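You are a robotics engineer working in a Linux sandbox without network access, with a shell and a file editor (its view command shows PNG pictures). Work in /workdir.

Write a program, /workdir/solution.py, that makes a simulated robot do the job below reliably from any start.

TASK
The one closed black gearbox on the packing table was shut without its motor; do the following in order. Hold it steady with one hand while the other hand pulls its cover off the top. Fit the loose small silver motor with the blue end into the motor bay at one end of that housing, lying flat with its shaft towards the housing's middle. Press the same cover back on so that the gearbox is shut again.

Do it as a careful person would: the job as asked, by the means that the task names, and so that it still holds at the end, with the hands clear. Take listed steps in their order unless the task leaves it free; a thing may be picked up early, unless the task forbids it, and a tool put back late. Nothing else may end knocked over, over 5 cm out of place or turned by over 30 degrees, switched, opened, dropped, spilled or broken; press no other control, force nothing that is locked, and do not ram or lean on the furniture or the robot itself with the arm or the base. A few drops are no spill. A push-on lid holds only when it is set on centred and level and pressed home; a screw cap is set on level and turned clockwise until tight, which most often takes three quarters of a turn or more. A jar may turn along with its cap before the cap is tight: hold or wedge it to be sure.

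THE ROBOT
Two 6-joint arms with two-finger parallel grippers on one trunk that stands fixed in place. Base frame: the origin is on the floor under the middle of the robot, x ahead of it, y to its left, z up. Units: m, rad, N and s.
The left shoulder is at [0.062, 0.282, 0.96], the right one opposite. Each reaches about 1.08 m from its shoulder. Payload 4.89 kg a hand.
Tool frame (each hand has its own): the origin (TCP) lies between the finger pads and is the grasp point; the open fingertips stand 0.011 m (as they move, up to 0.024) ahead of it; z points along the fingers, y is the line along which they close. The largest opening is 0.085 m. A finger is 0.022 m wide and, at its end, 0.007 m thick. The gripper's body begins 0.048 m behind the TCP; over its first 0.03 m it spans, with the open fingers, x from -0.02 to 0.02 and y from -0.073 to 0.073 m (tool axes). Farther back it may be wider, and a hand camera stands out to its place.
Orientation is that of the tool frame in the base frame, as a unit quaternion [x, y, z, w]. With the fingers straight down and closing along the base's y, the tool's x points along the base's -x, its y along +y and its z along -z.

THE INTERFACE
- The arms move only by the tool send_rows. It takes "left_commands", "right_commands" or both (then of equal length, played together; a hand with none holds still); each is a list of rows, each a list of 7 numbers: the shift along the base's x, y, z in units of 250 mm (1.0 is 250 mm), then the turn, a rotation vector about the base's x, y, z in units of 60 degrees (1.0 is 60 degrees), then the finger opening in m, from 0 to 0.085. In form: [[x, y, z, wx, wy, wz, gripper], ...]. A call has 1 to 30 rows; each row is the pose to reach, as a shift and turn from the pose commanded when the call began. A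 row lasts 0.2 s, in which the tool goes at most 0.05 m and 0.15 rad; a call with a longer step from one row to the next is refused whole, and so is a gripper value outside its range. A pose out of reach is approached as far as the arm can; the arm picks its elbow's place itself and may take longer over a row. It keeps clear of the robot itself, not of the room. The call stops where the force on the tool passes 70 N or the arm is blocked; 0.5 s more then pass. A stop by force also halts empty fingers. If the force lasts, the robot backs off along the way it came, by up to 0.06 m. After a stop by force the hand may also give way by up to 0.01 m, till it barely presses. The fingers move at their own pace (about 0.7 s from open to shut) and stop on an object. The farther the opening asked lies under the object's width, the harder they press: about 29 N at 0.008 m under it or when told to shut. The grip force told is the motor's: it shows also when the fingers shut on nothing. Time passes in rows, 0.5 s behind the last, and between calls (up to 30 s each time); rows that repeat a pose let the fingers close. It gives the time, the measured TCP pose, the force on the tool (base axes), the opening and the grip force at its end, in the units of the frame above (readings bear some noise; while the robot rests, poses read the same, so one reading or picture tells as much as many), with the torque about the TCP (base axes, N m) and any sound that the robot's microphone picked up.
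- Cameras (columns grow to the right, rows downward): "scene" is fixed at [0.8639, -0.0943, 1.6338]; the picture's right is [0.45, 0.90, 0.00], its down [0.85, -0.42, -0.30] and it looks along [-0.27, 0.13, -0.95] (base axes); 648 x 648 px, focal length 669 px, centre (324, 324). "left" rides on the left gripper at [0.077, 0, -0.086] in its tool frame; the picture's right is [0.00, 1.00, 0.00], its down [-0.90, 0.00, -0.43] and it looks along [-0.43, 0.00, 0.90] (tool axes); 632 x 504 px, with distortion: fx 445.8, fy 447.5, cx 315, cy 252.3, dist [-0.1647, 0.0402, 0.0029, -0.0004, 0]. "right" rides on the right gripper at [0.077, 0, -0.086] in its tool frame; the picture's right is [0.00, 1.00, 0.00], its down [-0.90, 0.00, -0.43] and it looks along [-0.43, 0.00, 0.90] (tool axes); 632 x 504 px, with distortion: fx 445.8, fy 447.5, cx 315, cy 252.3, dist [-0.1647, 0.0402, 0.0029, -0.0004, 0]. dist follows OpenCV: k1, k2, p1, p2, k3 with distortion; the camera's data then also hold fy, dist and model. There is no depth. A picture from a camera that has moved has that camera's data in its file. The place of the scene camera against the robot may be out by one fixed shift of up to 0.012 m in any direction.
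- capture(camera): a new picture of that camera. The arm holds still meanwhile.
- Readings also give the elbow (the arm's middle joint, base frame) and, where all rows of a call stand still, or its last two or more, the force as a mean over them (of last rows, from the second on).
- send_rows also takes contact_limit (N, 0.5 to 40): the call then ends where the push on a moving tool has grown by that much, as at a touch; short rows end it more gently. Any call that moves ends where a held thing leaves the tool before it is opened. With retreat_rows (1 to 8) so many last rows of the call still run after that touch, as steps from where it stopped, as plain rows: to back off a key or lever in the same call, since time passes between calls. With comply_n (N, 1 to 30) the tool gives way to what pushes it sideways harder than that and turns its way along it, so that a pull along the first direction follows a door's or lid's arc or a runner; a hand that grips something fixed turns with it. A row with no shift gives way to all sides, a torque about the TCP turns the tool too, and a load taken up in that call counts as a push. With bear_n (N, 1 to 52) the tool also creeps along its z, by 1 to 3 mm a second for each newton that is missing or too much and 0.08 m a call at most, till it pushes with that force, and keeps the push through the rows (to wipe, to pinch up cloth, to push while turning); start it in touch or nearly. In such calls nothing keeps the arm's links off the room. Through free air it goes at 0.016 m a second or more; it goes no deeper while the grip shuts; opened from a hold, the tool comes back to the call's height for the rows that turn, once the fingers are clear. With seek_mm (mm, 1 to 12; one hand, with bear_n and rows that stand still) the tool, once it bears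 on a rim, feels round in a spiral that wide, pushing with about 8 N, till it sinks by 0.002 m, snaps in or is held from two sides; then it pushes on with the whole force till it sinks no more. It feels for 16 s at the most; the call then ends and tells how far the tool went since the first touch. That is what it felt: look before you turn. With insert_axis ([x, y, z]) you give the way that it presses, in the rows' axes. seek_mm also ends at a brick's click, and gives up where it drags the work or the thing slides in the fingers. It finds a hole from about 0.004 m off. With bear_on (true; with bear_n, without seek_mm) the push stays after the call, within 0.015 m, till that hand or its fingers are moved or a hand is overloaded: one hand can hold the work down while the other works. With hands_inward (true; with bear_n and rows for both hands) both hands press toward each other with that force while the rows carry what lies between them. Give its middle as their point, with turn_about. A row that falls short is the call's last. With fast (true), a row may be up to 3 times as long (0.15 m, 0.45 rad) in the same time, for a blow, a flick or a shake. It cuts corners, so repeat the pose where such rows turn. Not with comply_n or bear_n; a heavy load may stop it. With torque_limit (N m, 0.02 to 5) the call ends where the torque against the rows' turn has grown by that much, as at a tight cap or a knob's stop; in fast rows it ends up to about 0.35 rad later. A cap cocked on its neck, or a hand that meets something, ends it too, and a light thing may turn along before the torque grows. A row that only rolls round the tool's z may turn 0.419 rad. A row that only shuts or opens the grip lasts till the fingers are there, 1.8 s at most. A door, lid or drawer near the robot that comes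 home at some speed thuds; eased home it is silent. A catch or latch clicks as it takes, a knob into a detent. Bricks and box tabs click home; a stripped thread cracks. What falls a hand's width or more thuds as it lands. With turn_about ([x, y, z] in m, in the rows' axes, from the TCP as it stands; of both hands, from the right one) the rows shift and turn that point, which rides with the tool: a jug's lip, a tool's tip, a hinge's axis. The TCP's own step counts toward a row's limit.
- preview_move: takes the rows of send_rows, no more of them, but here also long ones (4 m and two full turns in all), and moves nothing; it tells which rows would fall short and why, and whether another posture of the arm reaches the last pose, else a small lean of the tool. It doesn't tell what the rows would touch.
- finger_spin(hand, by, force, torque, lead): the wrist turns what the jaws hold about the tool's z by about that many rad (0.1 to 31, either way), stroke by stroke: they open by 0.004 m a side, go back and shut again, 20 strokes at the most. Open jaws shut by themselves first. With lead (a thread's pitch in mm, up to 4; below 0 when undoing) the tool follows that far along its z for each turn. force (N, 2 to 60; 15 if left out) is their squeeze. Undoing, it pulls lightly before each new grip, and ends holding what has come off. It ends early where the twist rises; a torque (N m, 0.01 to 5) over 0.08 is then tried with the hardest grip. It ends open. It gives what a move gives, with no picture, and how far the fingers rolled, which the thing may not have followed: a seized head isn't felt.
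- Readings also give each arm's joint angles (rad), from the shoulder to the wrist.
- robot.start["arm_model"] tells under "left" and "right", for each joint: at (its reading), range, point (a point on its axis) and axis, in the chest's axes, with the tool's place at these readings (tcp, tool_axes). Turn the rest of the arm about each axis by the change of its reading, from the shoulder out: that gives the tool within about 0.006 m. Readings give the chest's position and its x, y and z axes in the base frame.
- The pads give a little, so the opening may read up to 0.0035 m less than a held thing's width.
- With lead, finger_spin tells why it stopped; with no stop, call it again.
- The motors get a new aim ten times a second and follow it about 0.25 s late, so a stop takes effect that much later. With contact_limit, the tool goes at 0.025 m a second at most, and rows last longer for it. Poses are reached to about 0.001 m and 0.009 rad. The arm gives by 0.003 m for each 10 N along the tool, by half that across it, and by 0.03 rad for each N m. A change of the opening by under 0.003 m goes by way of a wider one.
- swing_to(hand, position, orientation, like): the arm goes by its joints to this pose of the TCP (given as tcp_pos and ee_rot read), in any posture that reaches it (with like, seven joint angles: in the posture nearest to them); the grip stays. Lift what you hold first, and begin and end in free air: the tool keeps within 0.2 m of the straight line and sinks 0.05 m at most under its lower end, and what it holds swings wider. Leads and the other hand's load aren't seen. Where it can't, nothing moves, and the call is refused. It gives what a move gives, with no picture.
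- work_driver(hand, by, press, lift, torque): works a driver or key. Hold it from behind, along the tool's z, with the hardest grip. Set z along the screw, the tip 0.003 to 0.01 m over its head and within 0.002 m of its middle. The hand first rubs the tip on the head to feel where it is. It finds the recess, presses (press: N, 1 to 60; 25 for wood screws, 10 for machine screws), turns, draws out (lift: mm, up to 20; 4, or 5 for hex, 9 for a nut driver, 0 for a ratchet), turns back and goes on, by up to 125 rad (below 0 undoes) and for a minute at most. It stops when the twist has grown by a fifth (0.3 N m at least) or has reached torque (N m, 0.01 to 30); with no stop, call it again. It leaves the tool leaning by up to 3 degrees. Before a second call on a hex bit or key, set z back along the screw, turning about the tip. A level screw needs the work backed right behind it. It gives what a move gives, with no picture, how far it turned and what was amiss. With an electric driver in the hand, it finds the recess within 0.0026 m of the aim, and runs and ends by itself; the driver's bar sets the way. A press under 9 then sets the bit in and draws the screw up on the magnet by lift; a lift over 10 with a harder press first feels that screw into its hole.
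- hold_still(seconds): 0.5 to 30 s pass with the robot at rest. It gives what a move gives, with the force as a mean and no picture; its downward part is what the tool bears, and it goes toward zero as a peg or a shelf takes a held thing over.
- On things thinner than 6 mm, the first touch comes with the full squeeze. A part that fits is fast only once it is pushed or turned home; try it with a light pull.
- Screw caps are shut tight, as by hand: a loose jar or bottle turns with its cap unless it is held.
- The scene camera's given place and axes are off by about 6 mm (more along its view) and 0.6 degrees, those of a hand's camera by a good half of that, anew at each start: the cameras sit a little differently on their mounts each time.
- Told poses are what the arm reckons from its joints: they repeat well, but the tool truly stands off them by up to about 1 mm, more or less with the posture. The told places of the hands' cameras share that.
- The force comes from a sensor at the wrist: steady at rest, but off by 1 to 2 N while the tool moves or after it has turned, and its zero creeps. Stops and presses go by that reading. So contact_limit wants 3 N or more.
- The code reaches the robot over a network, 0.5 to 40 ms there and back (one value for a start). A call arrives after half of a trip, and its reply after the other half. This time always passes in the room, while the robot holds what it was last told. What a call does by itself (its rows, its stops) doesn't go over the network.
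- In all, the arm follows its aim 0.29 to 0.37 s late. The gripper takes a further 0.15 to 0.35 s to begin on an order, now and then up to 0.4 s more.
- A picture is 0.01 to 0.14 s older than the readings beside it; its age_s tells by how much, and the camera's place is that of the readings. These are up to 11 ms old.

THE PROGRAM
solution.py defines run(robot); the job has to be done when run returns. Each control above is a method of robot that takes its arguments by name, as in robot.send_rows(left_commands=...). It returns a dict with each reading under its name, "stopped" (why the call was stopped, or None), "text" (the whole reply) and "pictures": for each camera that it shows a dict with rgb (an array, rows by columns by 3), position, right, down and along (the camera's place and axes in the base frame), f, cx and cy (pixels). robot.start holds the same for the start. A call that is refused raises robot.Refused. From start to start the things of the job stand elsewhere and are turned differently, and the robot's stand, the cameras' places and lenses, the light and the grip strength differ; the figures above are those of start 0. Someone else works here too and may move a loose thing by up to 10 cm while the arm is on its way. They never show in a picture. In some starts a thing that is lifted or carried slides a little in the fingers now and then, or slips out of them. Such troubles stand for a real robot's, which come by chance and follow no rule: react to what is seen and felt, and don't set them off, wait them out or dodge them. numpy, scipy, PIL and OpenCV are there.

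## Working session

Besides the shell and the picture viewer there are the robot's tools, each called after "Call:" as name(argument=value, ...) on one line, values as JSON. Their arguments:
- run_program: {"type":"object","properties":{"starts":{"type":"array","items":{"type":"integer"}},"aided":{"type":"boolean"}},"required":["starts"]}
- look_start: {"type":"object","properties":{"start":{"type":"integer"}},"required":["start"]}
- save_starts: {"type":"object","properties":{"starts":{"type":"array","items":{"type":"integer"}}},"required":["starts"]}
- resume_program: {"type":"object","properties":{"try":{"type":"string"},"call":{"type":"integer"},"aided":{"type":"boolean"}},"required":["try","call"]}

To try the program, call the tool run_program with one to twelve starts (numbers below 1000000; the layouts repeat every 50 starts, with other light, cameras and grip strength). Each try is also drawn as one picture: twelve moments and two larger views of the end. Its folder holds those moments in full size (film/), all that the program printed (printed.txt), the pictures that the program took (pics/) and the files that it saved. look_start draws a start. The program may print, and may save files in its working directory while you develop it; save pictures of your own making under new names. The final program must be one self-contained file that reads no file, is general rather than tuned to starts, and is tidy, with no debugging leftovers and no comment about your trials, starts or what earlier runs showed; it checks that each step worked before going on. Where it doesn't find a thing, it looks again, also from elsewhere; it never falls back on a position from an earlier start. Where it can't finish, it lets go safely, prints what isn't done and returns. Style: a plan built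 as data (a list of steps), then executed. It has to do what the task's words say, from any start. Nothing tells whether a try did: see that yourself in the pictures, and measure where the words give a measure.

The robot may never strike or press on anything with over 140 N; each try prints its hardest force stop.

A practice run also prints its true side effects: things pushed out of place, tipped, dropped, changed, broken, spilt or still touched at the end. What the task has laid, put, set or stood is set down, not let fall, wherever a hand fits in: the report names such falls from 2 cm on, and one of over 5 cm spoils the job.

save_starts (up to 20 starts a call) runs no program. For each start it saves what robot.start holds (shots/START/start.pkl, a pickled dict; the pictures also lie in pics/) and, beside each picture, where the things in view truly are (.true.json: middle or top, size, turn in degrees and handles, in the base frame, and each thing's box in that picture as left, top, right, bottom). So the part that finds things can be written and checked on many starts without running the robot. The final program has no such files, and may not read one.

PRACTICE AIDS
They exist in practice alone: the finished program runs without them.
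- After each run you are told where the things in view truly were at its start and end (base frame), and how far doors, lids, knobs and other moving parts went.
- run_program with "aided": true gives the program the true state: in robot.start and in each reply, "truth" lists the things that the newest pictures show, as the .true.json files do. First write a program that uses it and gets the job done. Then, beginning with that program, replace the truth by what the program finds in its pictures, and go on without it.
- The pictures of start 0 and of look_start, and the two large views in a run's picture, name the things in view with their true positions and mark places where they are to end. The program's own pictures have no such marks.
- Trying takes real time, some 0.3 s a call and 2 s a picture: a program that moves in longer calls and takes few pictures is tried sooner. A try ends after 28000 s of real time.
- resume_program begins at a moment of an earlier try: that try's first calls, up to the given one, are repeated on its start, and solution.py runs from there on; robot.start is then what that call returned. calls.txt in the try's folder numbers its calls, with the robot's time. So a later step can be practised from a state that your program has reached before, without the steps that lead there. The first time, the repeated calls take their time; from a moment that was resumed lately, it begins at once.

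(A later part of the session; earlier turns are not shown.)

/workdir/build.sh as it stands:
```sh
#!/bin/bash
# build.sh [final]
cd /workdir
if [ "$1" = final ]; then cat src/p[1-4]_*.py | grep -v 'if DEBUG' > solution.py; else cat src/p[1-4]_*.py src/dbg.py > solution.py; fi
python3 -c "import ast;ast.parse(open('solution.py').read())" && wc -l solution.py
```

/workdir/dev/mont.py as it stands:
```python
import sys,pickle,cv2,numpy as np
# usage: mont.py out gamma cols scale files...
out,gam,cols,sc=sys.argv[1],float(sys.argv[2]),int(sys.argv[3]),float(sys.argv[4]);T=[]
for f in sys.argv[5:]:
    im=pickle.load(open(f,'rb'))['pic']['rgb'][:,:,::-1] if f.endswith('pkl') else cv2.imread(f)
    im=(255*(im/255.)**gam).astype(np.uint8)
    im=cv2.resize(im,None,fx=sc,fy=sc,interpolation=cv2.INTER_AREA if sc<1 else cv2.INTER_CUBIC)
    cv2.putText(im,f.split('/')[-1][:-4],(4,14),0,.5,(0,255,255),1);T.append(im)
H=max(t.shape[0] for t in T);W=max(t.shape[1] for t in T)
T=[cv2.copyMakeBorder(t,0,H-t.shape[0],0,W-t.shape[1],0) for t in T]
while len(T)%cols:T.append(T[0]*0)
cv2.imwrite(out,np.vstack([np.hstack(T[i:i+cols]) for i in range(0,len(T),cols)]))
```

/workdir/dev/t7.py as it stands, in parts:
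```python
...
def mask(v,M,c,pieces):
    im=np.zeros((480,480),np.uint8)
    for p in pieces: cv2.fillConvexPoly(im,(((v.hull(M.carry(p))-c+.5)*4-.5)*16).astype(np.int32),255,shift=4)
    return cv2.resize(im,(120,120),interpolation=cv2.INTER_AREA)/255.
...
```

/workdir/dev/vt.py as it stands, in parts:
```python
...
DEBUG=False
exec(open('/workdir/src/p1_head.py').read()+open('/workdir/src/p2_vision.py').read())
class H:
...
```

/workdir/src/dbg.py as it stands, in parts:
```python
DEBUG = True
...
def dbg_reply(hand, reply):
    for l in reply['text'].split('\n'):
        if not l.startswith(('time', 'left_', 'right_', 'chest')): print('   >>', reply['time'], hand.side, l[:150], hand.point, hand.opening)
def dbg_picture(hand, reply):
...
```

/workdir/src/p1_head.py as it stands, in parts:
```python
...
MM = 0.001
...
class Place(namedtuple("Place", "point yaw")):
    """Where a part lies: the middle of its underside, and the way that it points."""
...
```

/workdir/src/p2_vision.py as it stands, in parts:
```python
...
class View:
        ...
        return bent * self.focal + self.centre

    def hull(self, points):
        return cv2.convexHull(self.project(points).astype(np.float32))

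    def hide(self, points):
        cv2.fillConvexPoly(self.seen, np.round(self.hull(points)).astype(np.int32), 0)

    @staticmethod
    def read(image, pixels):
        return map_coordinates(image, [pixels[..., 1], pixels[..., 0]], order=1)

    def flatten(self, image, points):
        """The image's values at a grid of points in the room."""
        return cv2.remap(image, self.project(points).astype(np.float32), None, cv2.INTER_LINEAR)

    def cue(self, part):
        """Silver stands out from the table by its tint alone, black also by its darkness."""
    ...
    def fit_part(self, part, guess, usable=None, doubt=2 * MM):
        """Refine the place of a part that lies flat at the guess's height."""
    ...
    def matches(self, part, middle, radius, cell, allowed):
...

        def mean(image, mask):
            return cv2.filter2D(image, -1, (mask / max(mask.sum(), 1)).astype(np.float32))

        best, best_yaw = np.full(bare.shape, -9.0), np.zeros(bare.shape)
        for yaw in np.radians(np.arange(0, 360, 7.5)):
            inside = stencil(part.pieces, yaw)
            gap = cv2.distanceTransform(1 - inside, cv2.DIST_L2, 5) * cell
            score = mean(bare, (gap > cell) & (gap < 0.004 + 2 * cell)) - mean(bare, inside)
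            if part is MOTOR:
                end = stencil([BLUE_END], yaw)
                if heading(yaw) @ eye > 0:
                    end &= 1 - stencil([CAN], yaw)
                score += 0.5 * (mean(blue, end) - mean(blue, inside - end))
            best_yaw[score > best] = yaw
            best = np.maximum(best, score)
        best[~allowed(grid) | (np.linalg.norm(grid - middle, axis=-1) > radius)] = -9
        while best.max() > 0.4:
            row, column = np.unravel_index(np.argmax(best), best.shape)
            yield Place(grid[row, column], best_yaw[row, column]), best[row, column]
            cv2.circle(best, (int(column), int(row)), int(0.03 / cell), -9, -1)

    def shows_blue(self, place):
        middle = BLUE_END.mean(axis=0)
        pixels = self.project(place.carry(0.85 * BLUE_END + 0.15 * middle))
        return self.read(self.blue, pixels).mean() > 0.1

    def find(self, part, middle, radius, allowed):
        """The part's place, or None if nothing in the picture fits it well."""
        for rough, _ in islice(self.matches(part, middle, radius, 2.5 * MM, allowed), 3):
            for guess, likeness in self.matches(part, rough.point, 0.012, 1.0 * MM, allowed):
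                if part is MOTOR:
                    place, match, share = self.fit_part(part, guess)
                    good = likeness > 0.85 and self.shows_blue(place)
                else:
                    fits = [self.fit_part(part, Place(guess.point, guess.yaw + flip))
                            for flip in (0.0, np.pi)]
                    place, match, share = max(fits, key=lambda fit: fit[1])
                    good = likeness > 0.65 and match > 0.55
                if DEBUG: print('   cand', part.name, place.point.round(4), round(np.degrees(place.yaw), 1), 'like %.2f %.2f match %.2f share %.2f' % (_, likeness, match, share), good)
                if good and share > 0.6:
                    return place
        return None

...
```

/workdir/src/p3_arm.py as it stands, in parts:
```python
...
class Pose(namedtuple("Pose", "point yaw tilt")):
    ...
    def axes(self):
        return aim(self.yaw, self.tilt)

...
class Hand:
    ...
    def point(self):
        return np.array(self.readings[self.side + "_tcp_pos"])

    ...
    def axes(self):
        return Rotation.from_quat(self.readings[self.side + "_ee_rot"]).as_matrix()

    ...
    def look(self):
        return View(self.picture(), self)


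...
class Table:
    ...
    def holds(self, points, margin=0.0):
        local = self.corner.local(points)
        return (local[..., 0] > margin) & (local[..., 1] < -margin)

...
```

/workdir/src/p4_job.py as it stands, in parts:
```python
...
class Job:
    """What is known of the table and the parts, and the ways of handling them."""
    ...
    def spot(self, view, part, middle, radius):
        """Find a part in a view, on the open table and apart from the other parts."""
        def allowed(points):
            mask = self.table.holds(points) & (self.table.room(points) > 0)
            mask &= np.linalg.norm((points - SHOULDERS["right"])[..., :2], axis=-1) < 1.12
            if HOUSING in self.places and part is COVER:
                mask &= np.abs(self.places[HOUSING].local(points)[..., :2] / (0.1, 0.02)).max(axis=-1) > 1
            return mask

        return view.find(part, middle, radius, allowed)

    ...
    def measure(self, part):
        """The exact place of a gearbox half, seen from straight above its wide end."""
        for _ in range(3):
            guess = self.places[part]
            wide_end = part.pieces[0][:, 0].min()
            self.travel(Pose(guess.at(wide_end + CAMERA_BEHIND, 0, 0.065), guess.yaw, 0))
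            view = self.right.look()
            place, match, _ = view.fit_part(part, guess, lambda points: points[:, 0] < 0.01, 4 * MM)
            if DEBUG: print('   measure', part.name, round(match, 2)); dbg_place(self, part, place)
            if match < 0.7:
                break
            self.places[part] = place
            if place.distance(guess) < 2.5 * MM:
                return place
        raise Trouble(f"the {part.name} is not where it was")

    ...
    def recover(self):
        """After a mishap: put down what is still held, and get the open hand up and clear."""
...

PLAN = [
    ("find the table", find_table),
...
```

Call:
run_program(starts=[1], aided=true)

```text
start 1: the program crashed; ended at 6 s after 4 calls; force stops 0; side effects: none; picture: runs/016_start1/film.png
truly, at the start (base frame, m): closed gearbox middle [0.75, -0.042, 0.765], turned 45.0 degrees; toy motor middle [0.634, -0.01, 0.768], turned 105.0 degrees; motor bay top [0.722, -0.07, 0.762], turned 45.0 degrees; top left spares cabinet drawer middle [0.896, 0.183, 1.008], slid to 0.0 (shut 0.0, open 0.125); second left spares cabinet drawer middle [0.896, 0.183, 0.935], slid to 0.0 (shut 0.0, open 0.125); third left spares cabinet drawer middle [0.896, 0.183, 0.862], slid to 0.0 (shut 0.0, open 0.125); bottom left spares cabinet drawer middle [0.896, 0.183, 0.789], slid to 0.0 (shut 0.0, open 0.125); gearbox cover middle [0.75, -0.042, 0.776], turned 45.0 degrees; third second spares cabinet drawer middle [0.965, 0.114, 0.862], slid to 0.0 (shut 0.0, open 0.125); bottom second spares cabinet drawer middle [0.965, 0.114, 0.789], slid to 0.0 (shut 0.0, open 0.125)
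truly, at the end (base frame, m): closed gearbox middle [0.75, -0.042, 0.765], turned 45.0 degrees; toy motor middle [0.634, -0.01, 0.768], turned 105.0 degrees; motor bay top [0.722, -0.07, 0.762], turned 45.0 degrees; top left spares cabinet drawer middle [0.896, 0.183, 1.008], slid to 0.0 (shut 0.0, open 0.125); second left spares cabinet drawer middle [0.896, 0.183, 0.935], slid to 0.0 (shut 0.0, open 0.125)
truly, parts that move: top left spares cabinet drawer slides from 0 (shut) to 125 (open) mm: 0 at the start, 0 to 0 on the way, 0 at the end; second left spares cabinet drawer slides from 0 (shut) to 125 (open) mm: 0 at the start, 0 to 0 on the way, 0 at the end; third left spares cabinet drawer slides from 0 (shut) to 125 (open) mm: 0 at the start, 0 to 0 on the way, 0 at the end; bottom left spares cabinet drawer slides from 0 (shut) to 125 (open) mm: 0 at the start, 0 to 0 on the way, 0 at the end; third second spares cabinet drawer slides from 0 (shut) to 125 (open) mm: 0 at the start, 0 to 0 on the way, 0 at the end; bottom second spares cabinet drawer slides from 0 (shut) to 125 (open) mm: 0 at the start, 0 to 0 on the way, 0 at the end
== find the table 0.0
   >> 1.7 right right joints allow a turn about the tool's z of: [2.793, -3.142] [ 0.515  -0.2211  1.1499] 0.0853
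   >> 3.8 left left joints allow a turn about the tool's z of: [3.142, -2.793] [0.6272 0.2045 1.1497] 0.0853
   >> 5.5 left left joints allow a turn about the tool's z of: [3.142, -2.793] [0.52   0.22   1.1493] 0.0853
Traceback (most recent call last):
  File "solution.py", line 1130, in run
    step(job)
    ~~~~^^^^^
  File "solution.py", line 918, in find_table
    job.table = Table(job.left.look())
                      ~~~~~~~~~~~~~^^
  File "solution.py", line 530, in look
    return View(self.picture(), self)
                ~~~~~~~~~~~~^^
  File "solution.py", line 526, in picture
    if DEBUG: dbg_picture(self, reply)
              ~~~~~~~~~~~^^^^^^^^^^^^^
  File "solution.py", line 1143, in dbg_picture
    print('   picture', COUNT[0], reply['time'])
                                  ~~~~~^^^^^^^^
KeyError: 'time'
```

```bash
cd /workdir && sed -i "s/COUNT\[0\], reply\['time'\])/COUNT[0], hand.readings['time'])/; s/'right_', 'chest'))/'right_', 'chest', 'left joints', 'right joints'))/" src/dbg.py && ./build.sh
```

```text
1151 solution.py
```

Call:
run_program(starts=[1], aided=true)

```text
start 1: the program crashed; ended at 101 s after 54 calls; force stops 0; side effects: housing shut was pushed out of place; picture: runs/017_start1/film.png
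truly, at the start (base frame, m): closed gearbox middle [0.75, -0.042, 0.765], turned 45.0 degrees; toy motor middle [0.634, -0.01, 0.768], turned 105.0 degrees; motor bay top [0.722, -0.07, 0.762], turned 45.0 degrees; top left spares cabinet drawer middle [0.896, 0.183, 1.008], slid to 0.0 (shut 0.0, open 0.125); second left spares cabinet drawer middle [0.896, 0.183, 0.935], slid to 0.0 (shut 0.0, open 0.125); third left spares cabinet drawer middle [0.896, 0.183, 0.862], slid to 0.0 (shut 0.0, open 0.125); bottom left spares cabinet drawer middle [0.896, 0.183, 0.789], slid to 0.0 (shut 0.0, open 0.125); gearbox cover middle [0.75, -0.042, 0.776], turned 45.0 degrees; third second spares cabinet drawer middle [0.965, 0.114, 0.862], slid to 0.0 (shut 0.0, open 0.125); bottom second spares cabinet drawer middle [0.965, 0.114, 0.789], slid to 0.0 (shut 0.0, open 0.125)
truly, at the end (base frame, m): closed gearbox middle [0.55, 0.24, 0.765], turned 134.0 degrees; toy motor middle [0.634, -0.01, 0.768], turned 105.0 degrees; motor bay top [0.577, 0.212, 0.762], turned 134.0 degrees; gearbox cover middle [0.55, 0.24, 0.776], turned 134.0 degrees; top left spares cabinet drawer middle [0.896, 0.183, 1.008], slid to 0.0 (shut 0.0, open 0.125); second left spares cabinet drawer middle [0.896, 0.183, 0.935], slid to 0.0 (shut 0.0, open 0.125); third left spares cabinet drawer middle [0.896, 0.183, 0.862], slid to 0.0 (shut 0.0, open 0.125); second second spares cabinet drawer middle [0.965, 0.114, 0.935], slid to 0.0 (shut 0.0, open 0.125); bottom left spares cabinet drawer middle [0.896, 0.183, 0.789], slid to 0.0 (shut 0.0, open 0.125); third second spares cabinet drawer middle [0.965, 0.114, 0.862], slid to 0.0 (shut 0.0, open 0.125)
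truly, parts that move: top left spares cabinet drawer slides from 0 (shut) to 125 (open) mm: 0 at the start, 0 to 0 on the way, 0 at the end; second left spares cabinet drawer slides from 0 (shut) to 125 (open) mm: 0 at the start, 0 to 0 on the way, 0 at the end; third left spares cabinet drawer slides from 0 (shut) to 125 (open) mm: 0 at the start, 0 to 0 on the way, 0 at the end; bottom left spares cabinet drawer slides from 0 (shut) to 125 (open) mm: 0 at the start, 0 to 0 on the way, 0 at the end; third second spares cabinet drawer slides from 0 (shut) to 125 (open) mm: 0 at the start, 0 to 0 on the way, 0 at the end; bottom second spares cabinet drawer slides from 0 (shut) to 125 (open) mm: 0 at the start, 0 to 0 on the way, 0 at the end; second second spares cabinet drawer slides from 0 (shut) to 125 (open) mm: 0 at the start, 0 to 0 on the way, 0 at the end; third third spares cabinet drawer slides from 0 (shut) to 125 (open) mm: 0 at the start, 0 to 0 on the way, 0 at the end
35661932262 44.605547888035304 1.0 -0.20083245155580837
== find the gearbox and the motor 29.0
   picture 4 34.0
   picture 5 36.8
   picture 6 39.3
   cand gearbox [ 0.7467 -0.0429  0.7601] 44.7 like 0.71 0.88 match 0.97 share 1.00 True
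   place gearbox [ 0.7467 -0.0429  0.7601] 44.7 err [-3.   1.7] -0.3 tilt 0 z 0.765
   cand motor [ 0.6324 -0.0127  0.7601] 105.4 like 1.01 1.33 match 0.79 share 1.00 True
   place motor [ 0.6324 -0.0127  0.7601] 105.4 err [2.1 2.2] 0.4 tilt 0 z 0.768
== clear the work site 39.3
== ready the holding hand 39.3
== bring the gearbox to the holding hand 51.3
   picture 7 56.9
   cand gearbox [ 0.7481 -0.0427  0.7601] 44.8 like 0.86 0.84 match 0.91 share 1.00 True
   place gearbox [ 0.7481 -0.0427  0.7601] 44.8 err [-1.8  0.8] -0.2 tilt 0 z 0.765
   grasp gearbox [ 0.     0.    -0.01   0.003  0.012  0.05 ] 0.026 err [-0.0002  0.0001 -0.0003]
   >> 75.7 right stopped in row 6 (right hand): the force on the tool changed by as much as was asked; the commanded pose now lies on the row's line, as far along as t [0.5583 0.2319 0.7864] 0.026
   picture 8 79.2
   picture 9 86.2
   cand gearbox [0.548  0.2407 0.7601] 133.7 like 0.52 0.52 match 0.59 share 1.00 False
   cand gearbox [0.5735 0.2141 0.7601] 314.0 like 0.45 0.48 match 0.48 share 1.00 False
   picture 10 90.6
   picture 11 93.7
   picture 12 96.3
   cand gearbox [0.815  0.215  0.7601] 269.6 like 0.40 0.41 match 0.38 share 0.96 False
   picture 13 101.5
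   cand gearbox [0.5476 0.2403 0.7601] 134.2 like 0.51 0.50 match 0.60 share 1.00 False
   cand gearbox [0.5734 0.2139 0.7601] 314.2 like 0.46 0.46 match 0.51 share 1.00 False
Traceback (most recent call last):
  File "solution.py", line 1130, in run
    step(job)
    ~~~~^^^^^
  File "solution.py", line 999, in bring_gearbox
    job.relocate(GEARBOX, GEARBOX_GRIPS, [job.site], 0.004)
    ~~~~~~~~~~~~^^^^^^^^^^^^^^^^^^^^^^^^^^^^^^^^^^^^^^^^^^^
  File "solution.py", line 879, in relocate
    place = self.look_for(part)
  File "solution.py", line 739, in look_for
    self.places[part] = place or self.search(part)
                                 ~~~~~~~~~~~^^^^^^
  File "solution.py", line 731, in search
    raise Trouble(f"the {part.name} is nowhere to be seen")
<run_path>.Trouble: the gearbox is nowhere to be seen
```

```bash
cd /workdir && head -12 runs/017_start1/printed.txt | cut -c1-200; python3 dev/mont.py pics/a.png 0.7 4 0.62 runs/017_start1/p0{2,3,4,5,6,7,8,9}.pkl
```

```text
== find the table 0.0
   picture 1 5.5
== gauge the table 8.1
   picture 2 16.2
   camera [ 2.4326 -0.6514  2.8583] 0.864
   >> 23.5 right stopped in row 16 (right hand): the force on the tool changed by as much as was asked; the commanded pose now lies on the row's line, as far along as  [0.618  0.1352 0.7838] 0.0
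   height 0.7601
   picture 3 29.0
   edge -0.0004772035661932262 44.605547888035304 1.0 -0.20083245155580837
== find the gearbox and the motor 29.0
   picture 4 34.0
   picture 5 36.8
```

View /workdir/pics/a.png

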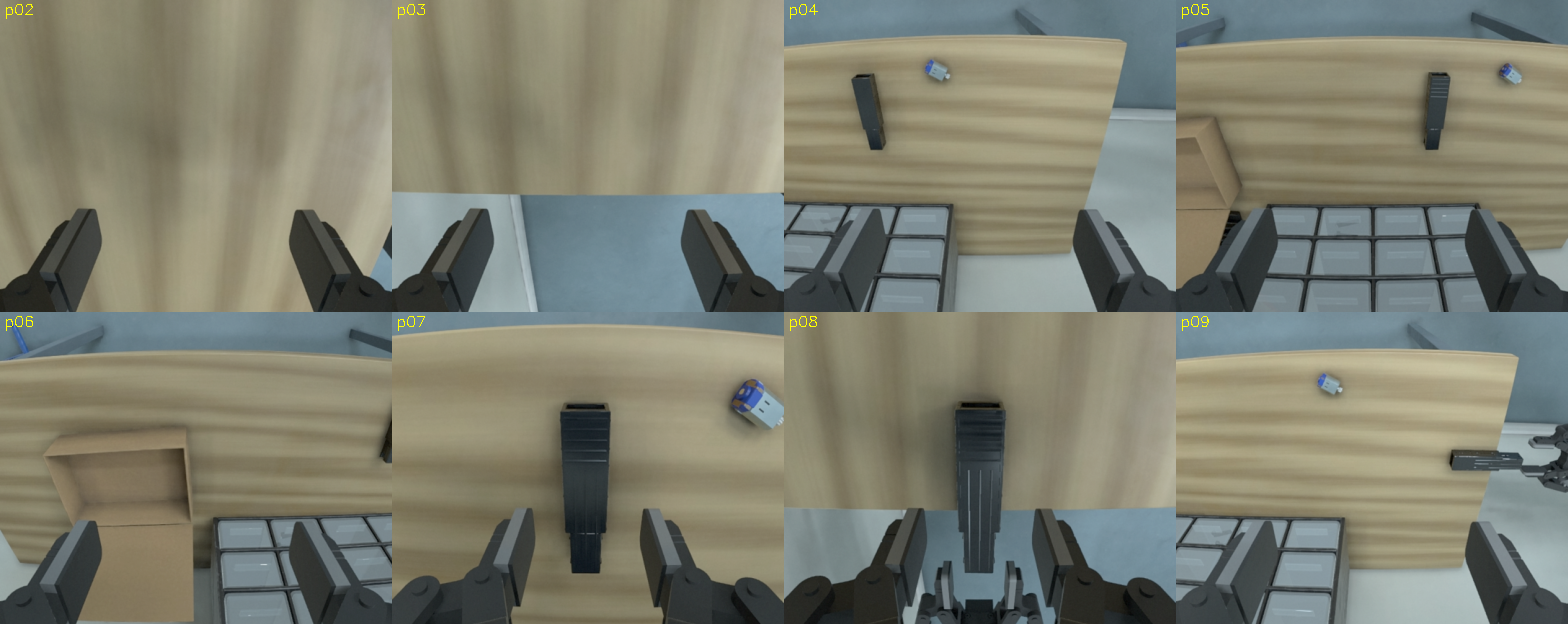

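```bash
cd /workdir && python3 - <<'EOF'
s=open('src/p2_vision.py').read()
s=s.replace('''    @staticmethod
    def read(''','''    def keep_to(self, table):
        """Hide all but the table's top, the one background that the parts stand out from."""
        rows, columns = np.indices(self.seen.shape, np.float32)
        matrix = np.array([[self.focal[0], 0, self.centre[0]], [0, self.focal[1], self.centre[1]], [0, 0, 1]])
        rays = cv2.undistortPoints(np.dstack([columns, rows]).reshape(-1, 1, 2), matrix,
                                   np.array(self.distortion, float))
        rays = np.dstack([rays.reshape(*rows.shape, 2), np.ones(rows.shape)]) @ self.axes.T
        lengths = (table.corner.point[2] - self.position[2]) / np.minimum(rays[..., 2:], -1e-3)
        self.seen *= table.holds(self.position + rays * lengths, 2 * MM)
        return self

    @staticmethod
    def read(''')
s=s.replace("while best.max() > 0.4:","while best.max() > 0.3:")
s=s.replace("good = likeness > 0.85 and self.shows_blue(place)","good = likeness > 0.8 and self.shows_blue(place)")
s=s.replace("good = likeness > 0.65 and match > 0.55","good = match > 0.7").replace("if good and share > 0.6:","if good and share > 0.45:")
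open('src/p2_vision.py','w').write(s)
s=open('src/p4_job.py').read()
s=s.replace("return view.find(part, middle, radius, allowed)","return view.keep_to(self.table).find(part, middle, radius, allowed)")
s=s.replace("            view = self.right.look()\n            place, match","            view = self.right.look().keep_to(self.table)\n            place, match")
s=s.replace("[job.site], 0.004)","[job.site], 0.007)")
open('src/p4_job.py','w').write(s)
EOF
./build.sh
```

```text
1162 solution.py
```

Call:
run_program(starts=[1], aided=true)

```text
start 1: the program ran to its end; ended at 238 s after 145 calls; force stops 0; side effects: none; picture: runs/018_start1/film.png
truly, at the start (base frame, m): closed gearbox middle [0.75, -0.042, 0.765], turned 45.0 degrees; toy motor middle [0.634, -0.01, 0.768], turned 105.0 degrees; motor bay top [0.722, -0.07, 0.762], turned 45.0 degrees; top left spares cabinet drawer middle [0.896, 0.183, 1.008], slid to 0.0 (shut 0.0, open 0.125); second left spares cabinet drawer middle [0.896, 0.183, 0.935], slid to 0.0 (shut 0.0, open 0.125); third left spares cabinet drawer middle [0.896, 0.183, 0.862], slid to 0.0 (shut 0.0, open 0.125); bottom left spares cabinet drawer middle [0.896, 0.183, 0.789], slid to 0.0 (shut 0.0, open 0.125); gearbox cover middle [0.75, -0.042, 0.776], turned 45.0 degrees; third second spares cabinet drawer middle [0.965, 0.114, 0.862], slid to 0.0 (shut 0.0, open 0.125); bottom second spares cabinet drawer middle [0.965, 0.114, 0.789], slid to 0.0 (shut 0.0, open 0.125)
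truly, at the end (base frame, m): closed gearbox middle [0.753, -0.039, 0.765], turned 45.0 degrees; toy motor middle [0.726, -0.065, 0.77], turned 45.0 degrees; motor bay top [0.725, -0.066, 0.762], turned 45.0 degrees; gearbox cover middle [0.753, -0.039, 0.776], turned 44.0 degrees; second second spares cabinet drawer middle [0.965, 0.114, 0.935], slid to 0.0 (shut 0.0, open 0.125); second left spares cabinet drawer middle [0.896, 0.183, 0.935], slid to 0.0 (shut 0.0, open 0.125); third second spares cabinet drawer middle [0.965, 0.114, 0.862], slid to 0.0 (shut 0.0, open 0.125); third left spares cabinet drawer middle [0.896, 0.183, 0.862], slid to 0.0 (shut 0.0, open 0.125); top left spares cabinet drawer middle [0.896, 0.183, 1.008], slid to 0.0 (shut 0.0, open 0.125); bottom second spares cabinet drawer middle [0.965, 0.114, 0.789], slid to 0.0 (shut 0.0, open 0.125); bottom left spares cabinet drawer middle [0.896, 0.183, 0.789], slid to 0.0 (shut 0.0, open 0.125); second third spares cabinet drawer middle [1.033, 0.046, 0.935], slid to 0.0 (shut 0.0, open 0.125); third third spares cabinet drawer middle [1.033, 0.046, 0.862], slid to 0.0 (shut 0.0, open 0.125); bottom third spares cabinet drawer middle [1.033, 0.046, 0.789], slid to 0.0 (shut 0.0, open 0.125); bottom right spares cabinet drawer middle [1.102, -0.023, 0.789], slid to 0.0 (shut 0.0, open 0.125)
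truly, parts that move: top left spares cabinet drawer slides from 0 (shut) to 125 (open) mm: 0 at the start, 0 to 0 on the way, 0 at the end; second left spares cabinet drawer slides from 0 (shut) to 125 (open) mm: 0 at the start, 0 to 0 on the way, 0 at the end; third left spares cabinet drawer slides from 0 (shut) to 125 (open) mm: 0 at the start, 0 to 0 on the way, 0 at the end; bottom left spares cabinet drawer slides from 0 (shut) to 125 (open) mm: 0 at the start, 0 to 0 on the way, 0 at the end; third second spares cabinet drawer slides from 0 (shut) to 125 (open) mm: 0 at the start, 0 to 0 on the way, 0 at the end; bottom second spares cabinet drawer slides from 0 (shut) to 125 (open) mm: 0 at the start, 0 to 0 on the way, 0 at the end; second second spares cabinet drawer slides from 0 (shut) to 125 (open) mm: 0 at the start, 0 to 0 on the way, 0 at the end; second third spares cabinet drawer slides from 0 (shut) to 125 (open) mm: 0 at the start, 0 to 0 on the way, 0 at the end
34.1 err [0.7 0.3] 0.1 tilt 0 z 0.765
== fit the motor 126.2
   picture 13 128.4
   measure housing 1.0
   place housing [0.5504 0.2401 0.7601] 134.2 err [0.5 0.4] 0.2 tilt 0 z 0.766
   picture 14 132.9
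   cand motor [ 0.6341 -0.0142  0.7601] 104.1 like 1.06 1.18 match 0.65 share 1.00 True
   place motor [ 0.6341 -0.0142  0.7601] 104.1 err [0.2 1. ] -0.9 tilt 0 z 0.768
   grasp motor [0.    0.    0.002 0.006 0.008 0.04 ] 0.0196 err [-0.     -0.0002  0.0004]
   >> 153.8 right stopped in row 13 (right hand): the force on the tool changed by as much as was asked; the commanded pose now lies on the row's line, as far along as  [0.5806 0.2092 0.7952] 0.0192
   rim 0.011400000000000021 [-0.0432 -0.0001  0.0351] 0.0192
   slide [-42.3   0.6  36. ] 0.1
   slide [-41.1   0.5  35.9] 0.4
   slide [-41.1   0.5  35.9] 0.1
   slide [-40.1   0.4  35.9] 2.3
   >> 170.8 right stopped in row 12 (right hand): the force on the tool changed by as much as was asked; the commanded pose now lies on the row's line, as far along as  [0.5791 0.2103 0.8011] 0.0
   motor top 0.017300000000000038
== press the cover back on 171.9
   picture 15 173.4
   measure housing 0.99
   place housing [0.5503 0.24   0.7601] 134.1 err [0.5 0.4] 0.1 tilt 0 z 0.766
   picture 16 177.1
   cand cover [0.5362 0.161  0.7601] 134.2 like 0.81 0.69 match 0.96 share 0.91 True
   place cover [0.5362 0.161  0.7601] 134.2 err [ 1.3 -0.1] 0.2 tilt 0 z 0.765
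   picture 17 178.9
   measure cover 1.0
   place cover [0.5367 0.1602 0.7601] 134.1 err [0.3 0.1] 0.1 tilt 0 z 0.765
   grasp cover [0.    0.    0.    0.002 0.006 0.047] 0.026 err [-0.0001  0.0001 -0.0003]
   >> 196.1 right heard: snap [0.5508 0.2409 0.7958] 0.026
   press 0.0 [ 0.6  0.7 -0.5] [-3.4 -3.9 12.5]
   tug 4.9 [-0.2 -1.3 -5.7]
== put the gearbox back 202.6
   picture 18 208.8
   cand gearbox [0.5545 0.2356 0.7601] 133.4 like 0.44 0.41 match 0.71 share 0.62 True
   place gearbox [0.5545 0.2356 0.7601] 133.4 err [-5.6  0.5] -0.6 tilt 0 z 0.765
   grasp gearbox [ 0.     0.    -0.01   0.003  0.012  0.05 ] 0.026 err [0.0004 0.0006 0.0005]
   >> 230.9 right stopped in row 6 (right hand): the force on the tool changed by as much as was asked; the commanded pose now lies on the row's line, as far along as t [ 0.7416 -0.0497  0.7872] 0.026
   picture 19 234.5
   cand gearbox [ 0.7517 -0.0396  0.7601] 44.0 like 0.86 0.80 match 0.92 share 1.00 True
   place gearbox [ 0.7517 -0.0396  0.7601] 44.0 err [-1.3  0.5] -1.0 tilt 0 z 0.765
== withdraw the hands 234.5
```

```bash
cd /workdir && sed -n '/== bring/,/== fit/p' runs/018_start1/printed.txt | cut -c1-150; cat runs/018_start1/calls.txt | sed -n '25,60p' | cut -c1-150
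```

```text
== bring the gearbox to the holding hand 51.1
   picture 7 56.7
   cand gearbox [ 0.7484 -0.0428  0.7601] 44.8 like 0.85 0.83 match 0.92 share 1.00 True
   place gearbox [ 0.7484 -0.0428  0.7601] 44.8 err [-1.7  0.5] -0.2 tilt 0 z 0.765
   grasp gearbox [ 0.     0.    -0.01   0.003  0.012  0.05 ] 0.026 err [-0.0001 -0.0001  0.0006]
   >> 79.3 right stopped in row 6 (right hand): the force on the tool changed by as much as was asked; the commanded pose now lies on the row's line, 
   picture 8 82.9
   cand gearbox [0.5554 0.2351 0.7601] 134.1 like 0.44 0.41 match 0.70 share 0.63 False
   cand gearbox [0.5753 0.2145 0.7601] 314.1 like 0.43 0.42 match 0.51 share 0.79 False
   cand gearbox [0.5927 0.1966 0.7601] 314.1 like 0.30 0.31 match 0.45 share 0.80 False
   picture 9 90.4
   cand gearbox [0.5485 0.2406 0.7601] 133.9 like 0.53 0.53 match 1.00 share 0.55 True
   place gearbox [0.5485 0.2406 0.7601] 133.9 err [2.2 1.4] -0.1 tilt 0 z 0.765
== hold the housing 90.4
   picture 10 95.0
   measure gearbox 1.0
   place gearbox [0.5505 0.24   0.7601] 134.1 err [0.4 0.3] 0.1 tilt 0 z 0.765
== pull the cover off 102.1
   picture 11 105.1
   measure gearbox 1.0
   place gearbox [0.5504 0.2401 0.7601] 134.3 err [0.5 0.3] -0.7 tilt 0 z 0.766
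   grasp cover [0.    0.    0.038 0.012 0.017 0.045] 0.02 err [-0.     -0.0001  0.0001]
   >> 116.4 right heard: pop [0.5239 0.2672 0.816 ] 0.02
   pull [-0.3 -0.7  0.5] [ 0.  -0.3 -0.4] 0.02 0.02
   picture 12 126.2
   cand cover [0.5363 0.1603 0.7601] 134.1 like 0.76 0.61 match 0.99 share 0.82 True
   place cover [0.5363 0.1603 0.7601] 134.1 err [0.7 0.3] 0.1 tilt 0 z 0.765
== fit the motor 126.2
25 47.5 s send_rows
26 49.4 s send_rows
27 51.1 s send_rows
28 53.0 s send_rows
29 56.7 s send_rows
30 56.7 s capture
31 59.0 s send_rows
32 60.0 s send_rows
33 62.5 s send_rows
34 63.6 s send_rows
35 64.9 s send_rows
36 66.2 s send_rows
37 67.5 s send_rows
38 69.4 s send_rows
39 70.9 s send_rows
40 74.6 s send_rows
41 75.7 s send_rows
42 77.4 s send_rows
43 79.3 s send_rows
44 81.2 s send_rows
45 82.9 s send_rows
46 82.9 s capture
47 86.7 s send_rows
48 90.4 s send_rows
49 90.4 s capture
50 95.0 s send_rows
51 95.0 s capture
52 96.2 s send_rows
53 99.1 s send_rows
54 100.2 s send_rows
55 102.1 s send_rows
56 104.0 s send_rows
57 105.1 s send_rows
58 105.1 s capture
59 106.5 s send_rows
60 107.6 s send_rows
```

View /workdir/runs/018_start1/film.png

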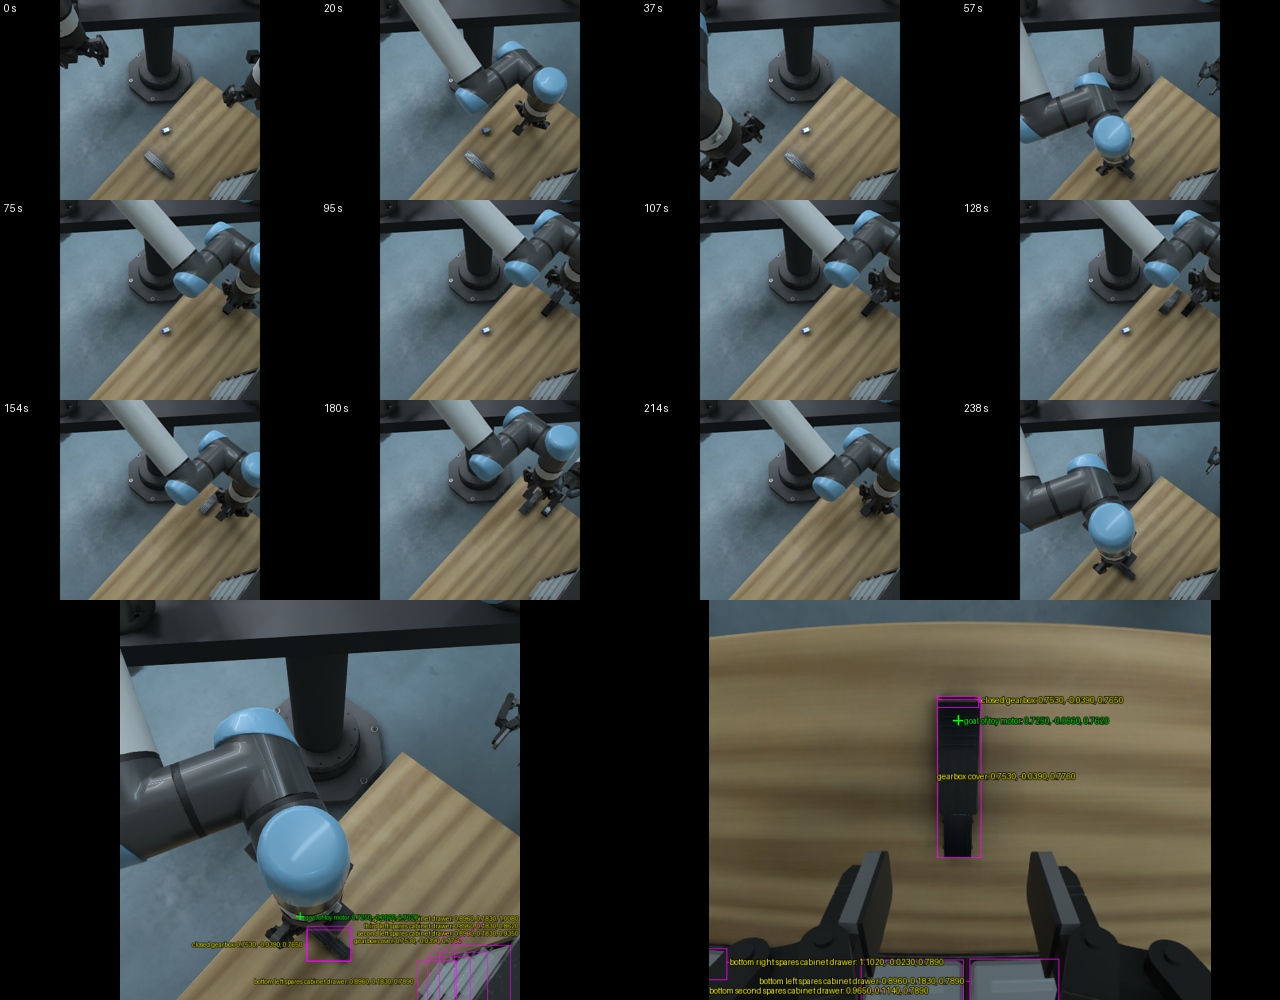

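```bash
cd /workdir && python3 - <<'EOF'
s=open('src/p2_vision.py').read()
s=s.replace('''            score = mean(bare, (gap > cell) & (gap < 0.004 + 2 * cell)) - mean(bare, inside)
''','''            around = (gap > cell) & (gap < 0.004 + 2 * cell)
            score = 2 * mean(bare, around - inside.astype(float))
''').replace("(mask / max(mask.sum(), 1))","(mask / max(np.abs(mask).sum(), 1))")
s=s.replace("fits = [self.fit_part(part, Place(guess.point, guess.yaw + flip))","fits = [self.fit_part(part, Place(guess.point, guess.yaw + flip), doubt=4 * MM)")
open('src/p2_vision.py','w').write(s)
s=open('src/p4_job.py').read()
a=s.index("PLAN = [")
s=s[:a]+'''Step = namedtuple("Step", "name action again_from", defaults=[None])

PLAN = [
    Step("find the table", find_table),
    Step("gauge the table", gauge_table),
    Step("find the gearbox and the motor", survey),
    Step("ready the holding hand", ready_vise),
    Step("clear the work site", clear_site),
    Step("bring the gearbox to the holding hand", bring_gearbox, again_from=clear_site),
    Step("hold the housing", hold_housing, again_from=clear_site),
    Step("pull the cover off", pull_cover),
    Step("fit the motor", fit_motor),
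    Step("press the cover back on", close_cover),
    Step("put the gearbox back", return_gearbox),
    Step("withdraw the hands", withdraw),
]


def run(robot):
    job = Job(robot)
    actions = [step.action for step in PLAN]
    failures = [0] * len(PLAN)
    index = 0
    while index < len(PLAN):
        step = PLAN[index]
        if DEBUG: print('==', step.name, job.right.readings['time'])
        try:
            step.action(job)
            index += 1
        except Trouble as trouble:
            print(f"Could not {step.name}: {trouble}.")
            failures[index] += 1
            job.recover()
            if failures[index] >= 2:
                print("Not done:", ", ".join(step.name for step in PLAN[index:]))
                return
            index = actions.index(step.again_from or step.action)
    print("The motor is fitted and the gearbox is shut.")
'''
open('src/p4_job.py','w').write(s)
s=open('src/dbg.py').read()
s+='''
import builtins
LOG = open('log.txt', 'w')
def print(*a):
    builtins.print(*a, file=LOG, flush=True)
    if not str(a[0]).startswith(('  ', '==')): builtins.print(*a)
'''
s=s.replace("l[:150]","l.replace('the force on the tool changed by as much as was asked; the commanded pose now lies on the row', 'CONTACT')[:45 if 'was asked' in l else 220]")
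open('src/dbg.py','w').write(s)
EOF
./build.sh
```

```text
1186 solution.py
```

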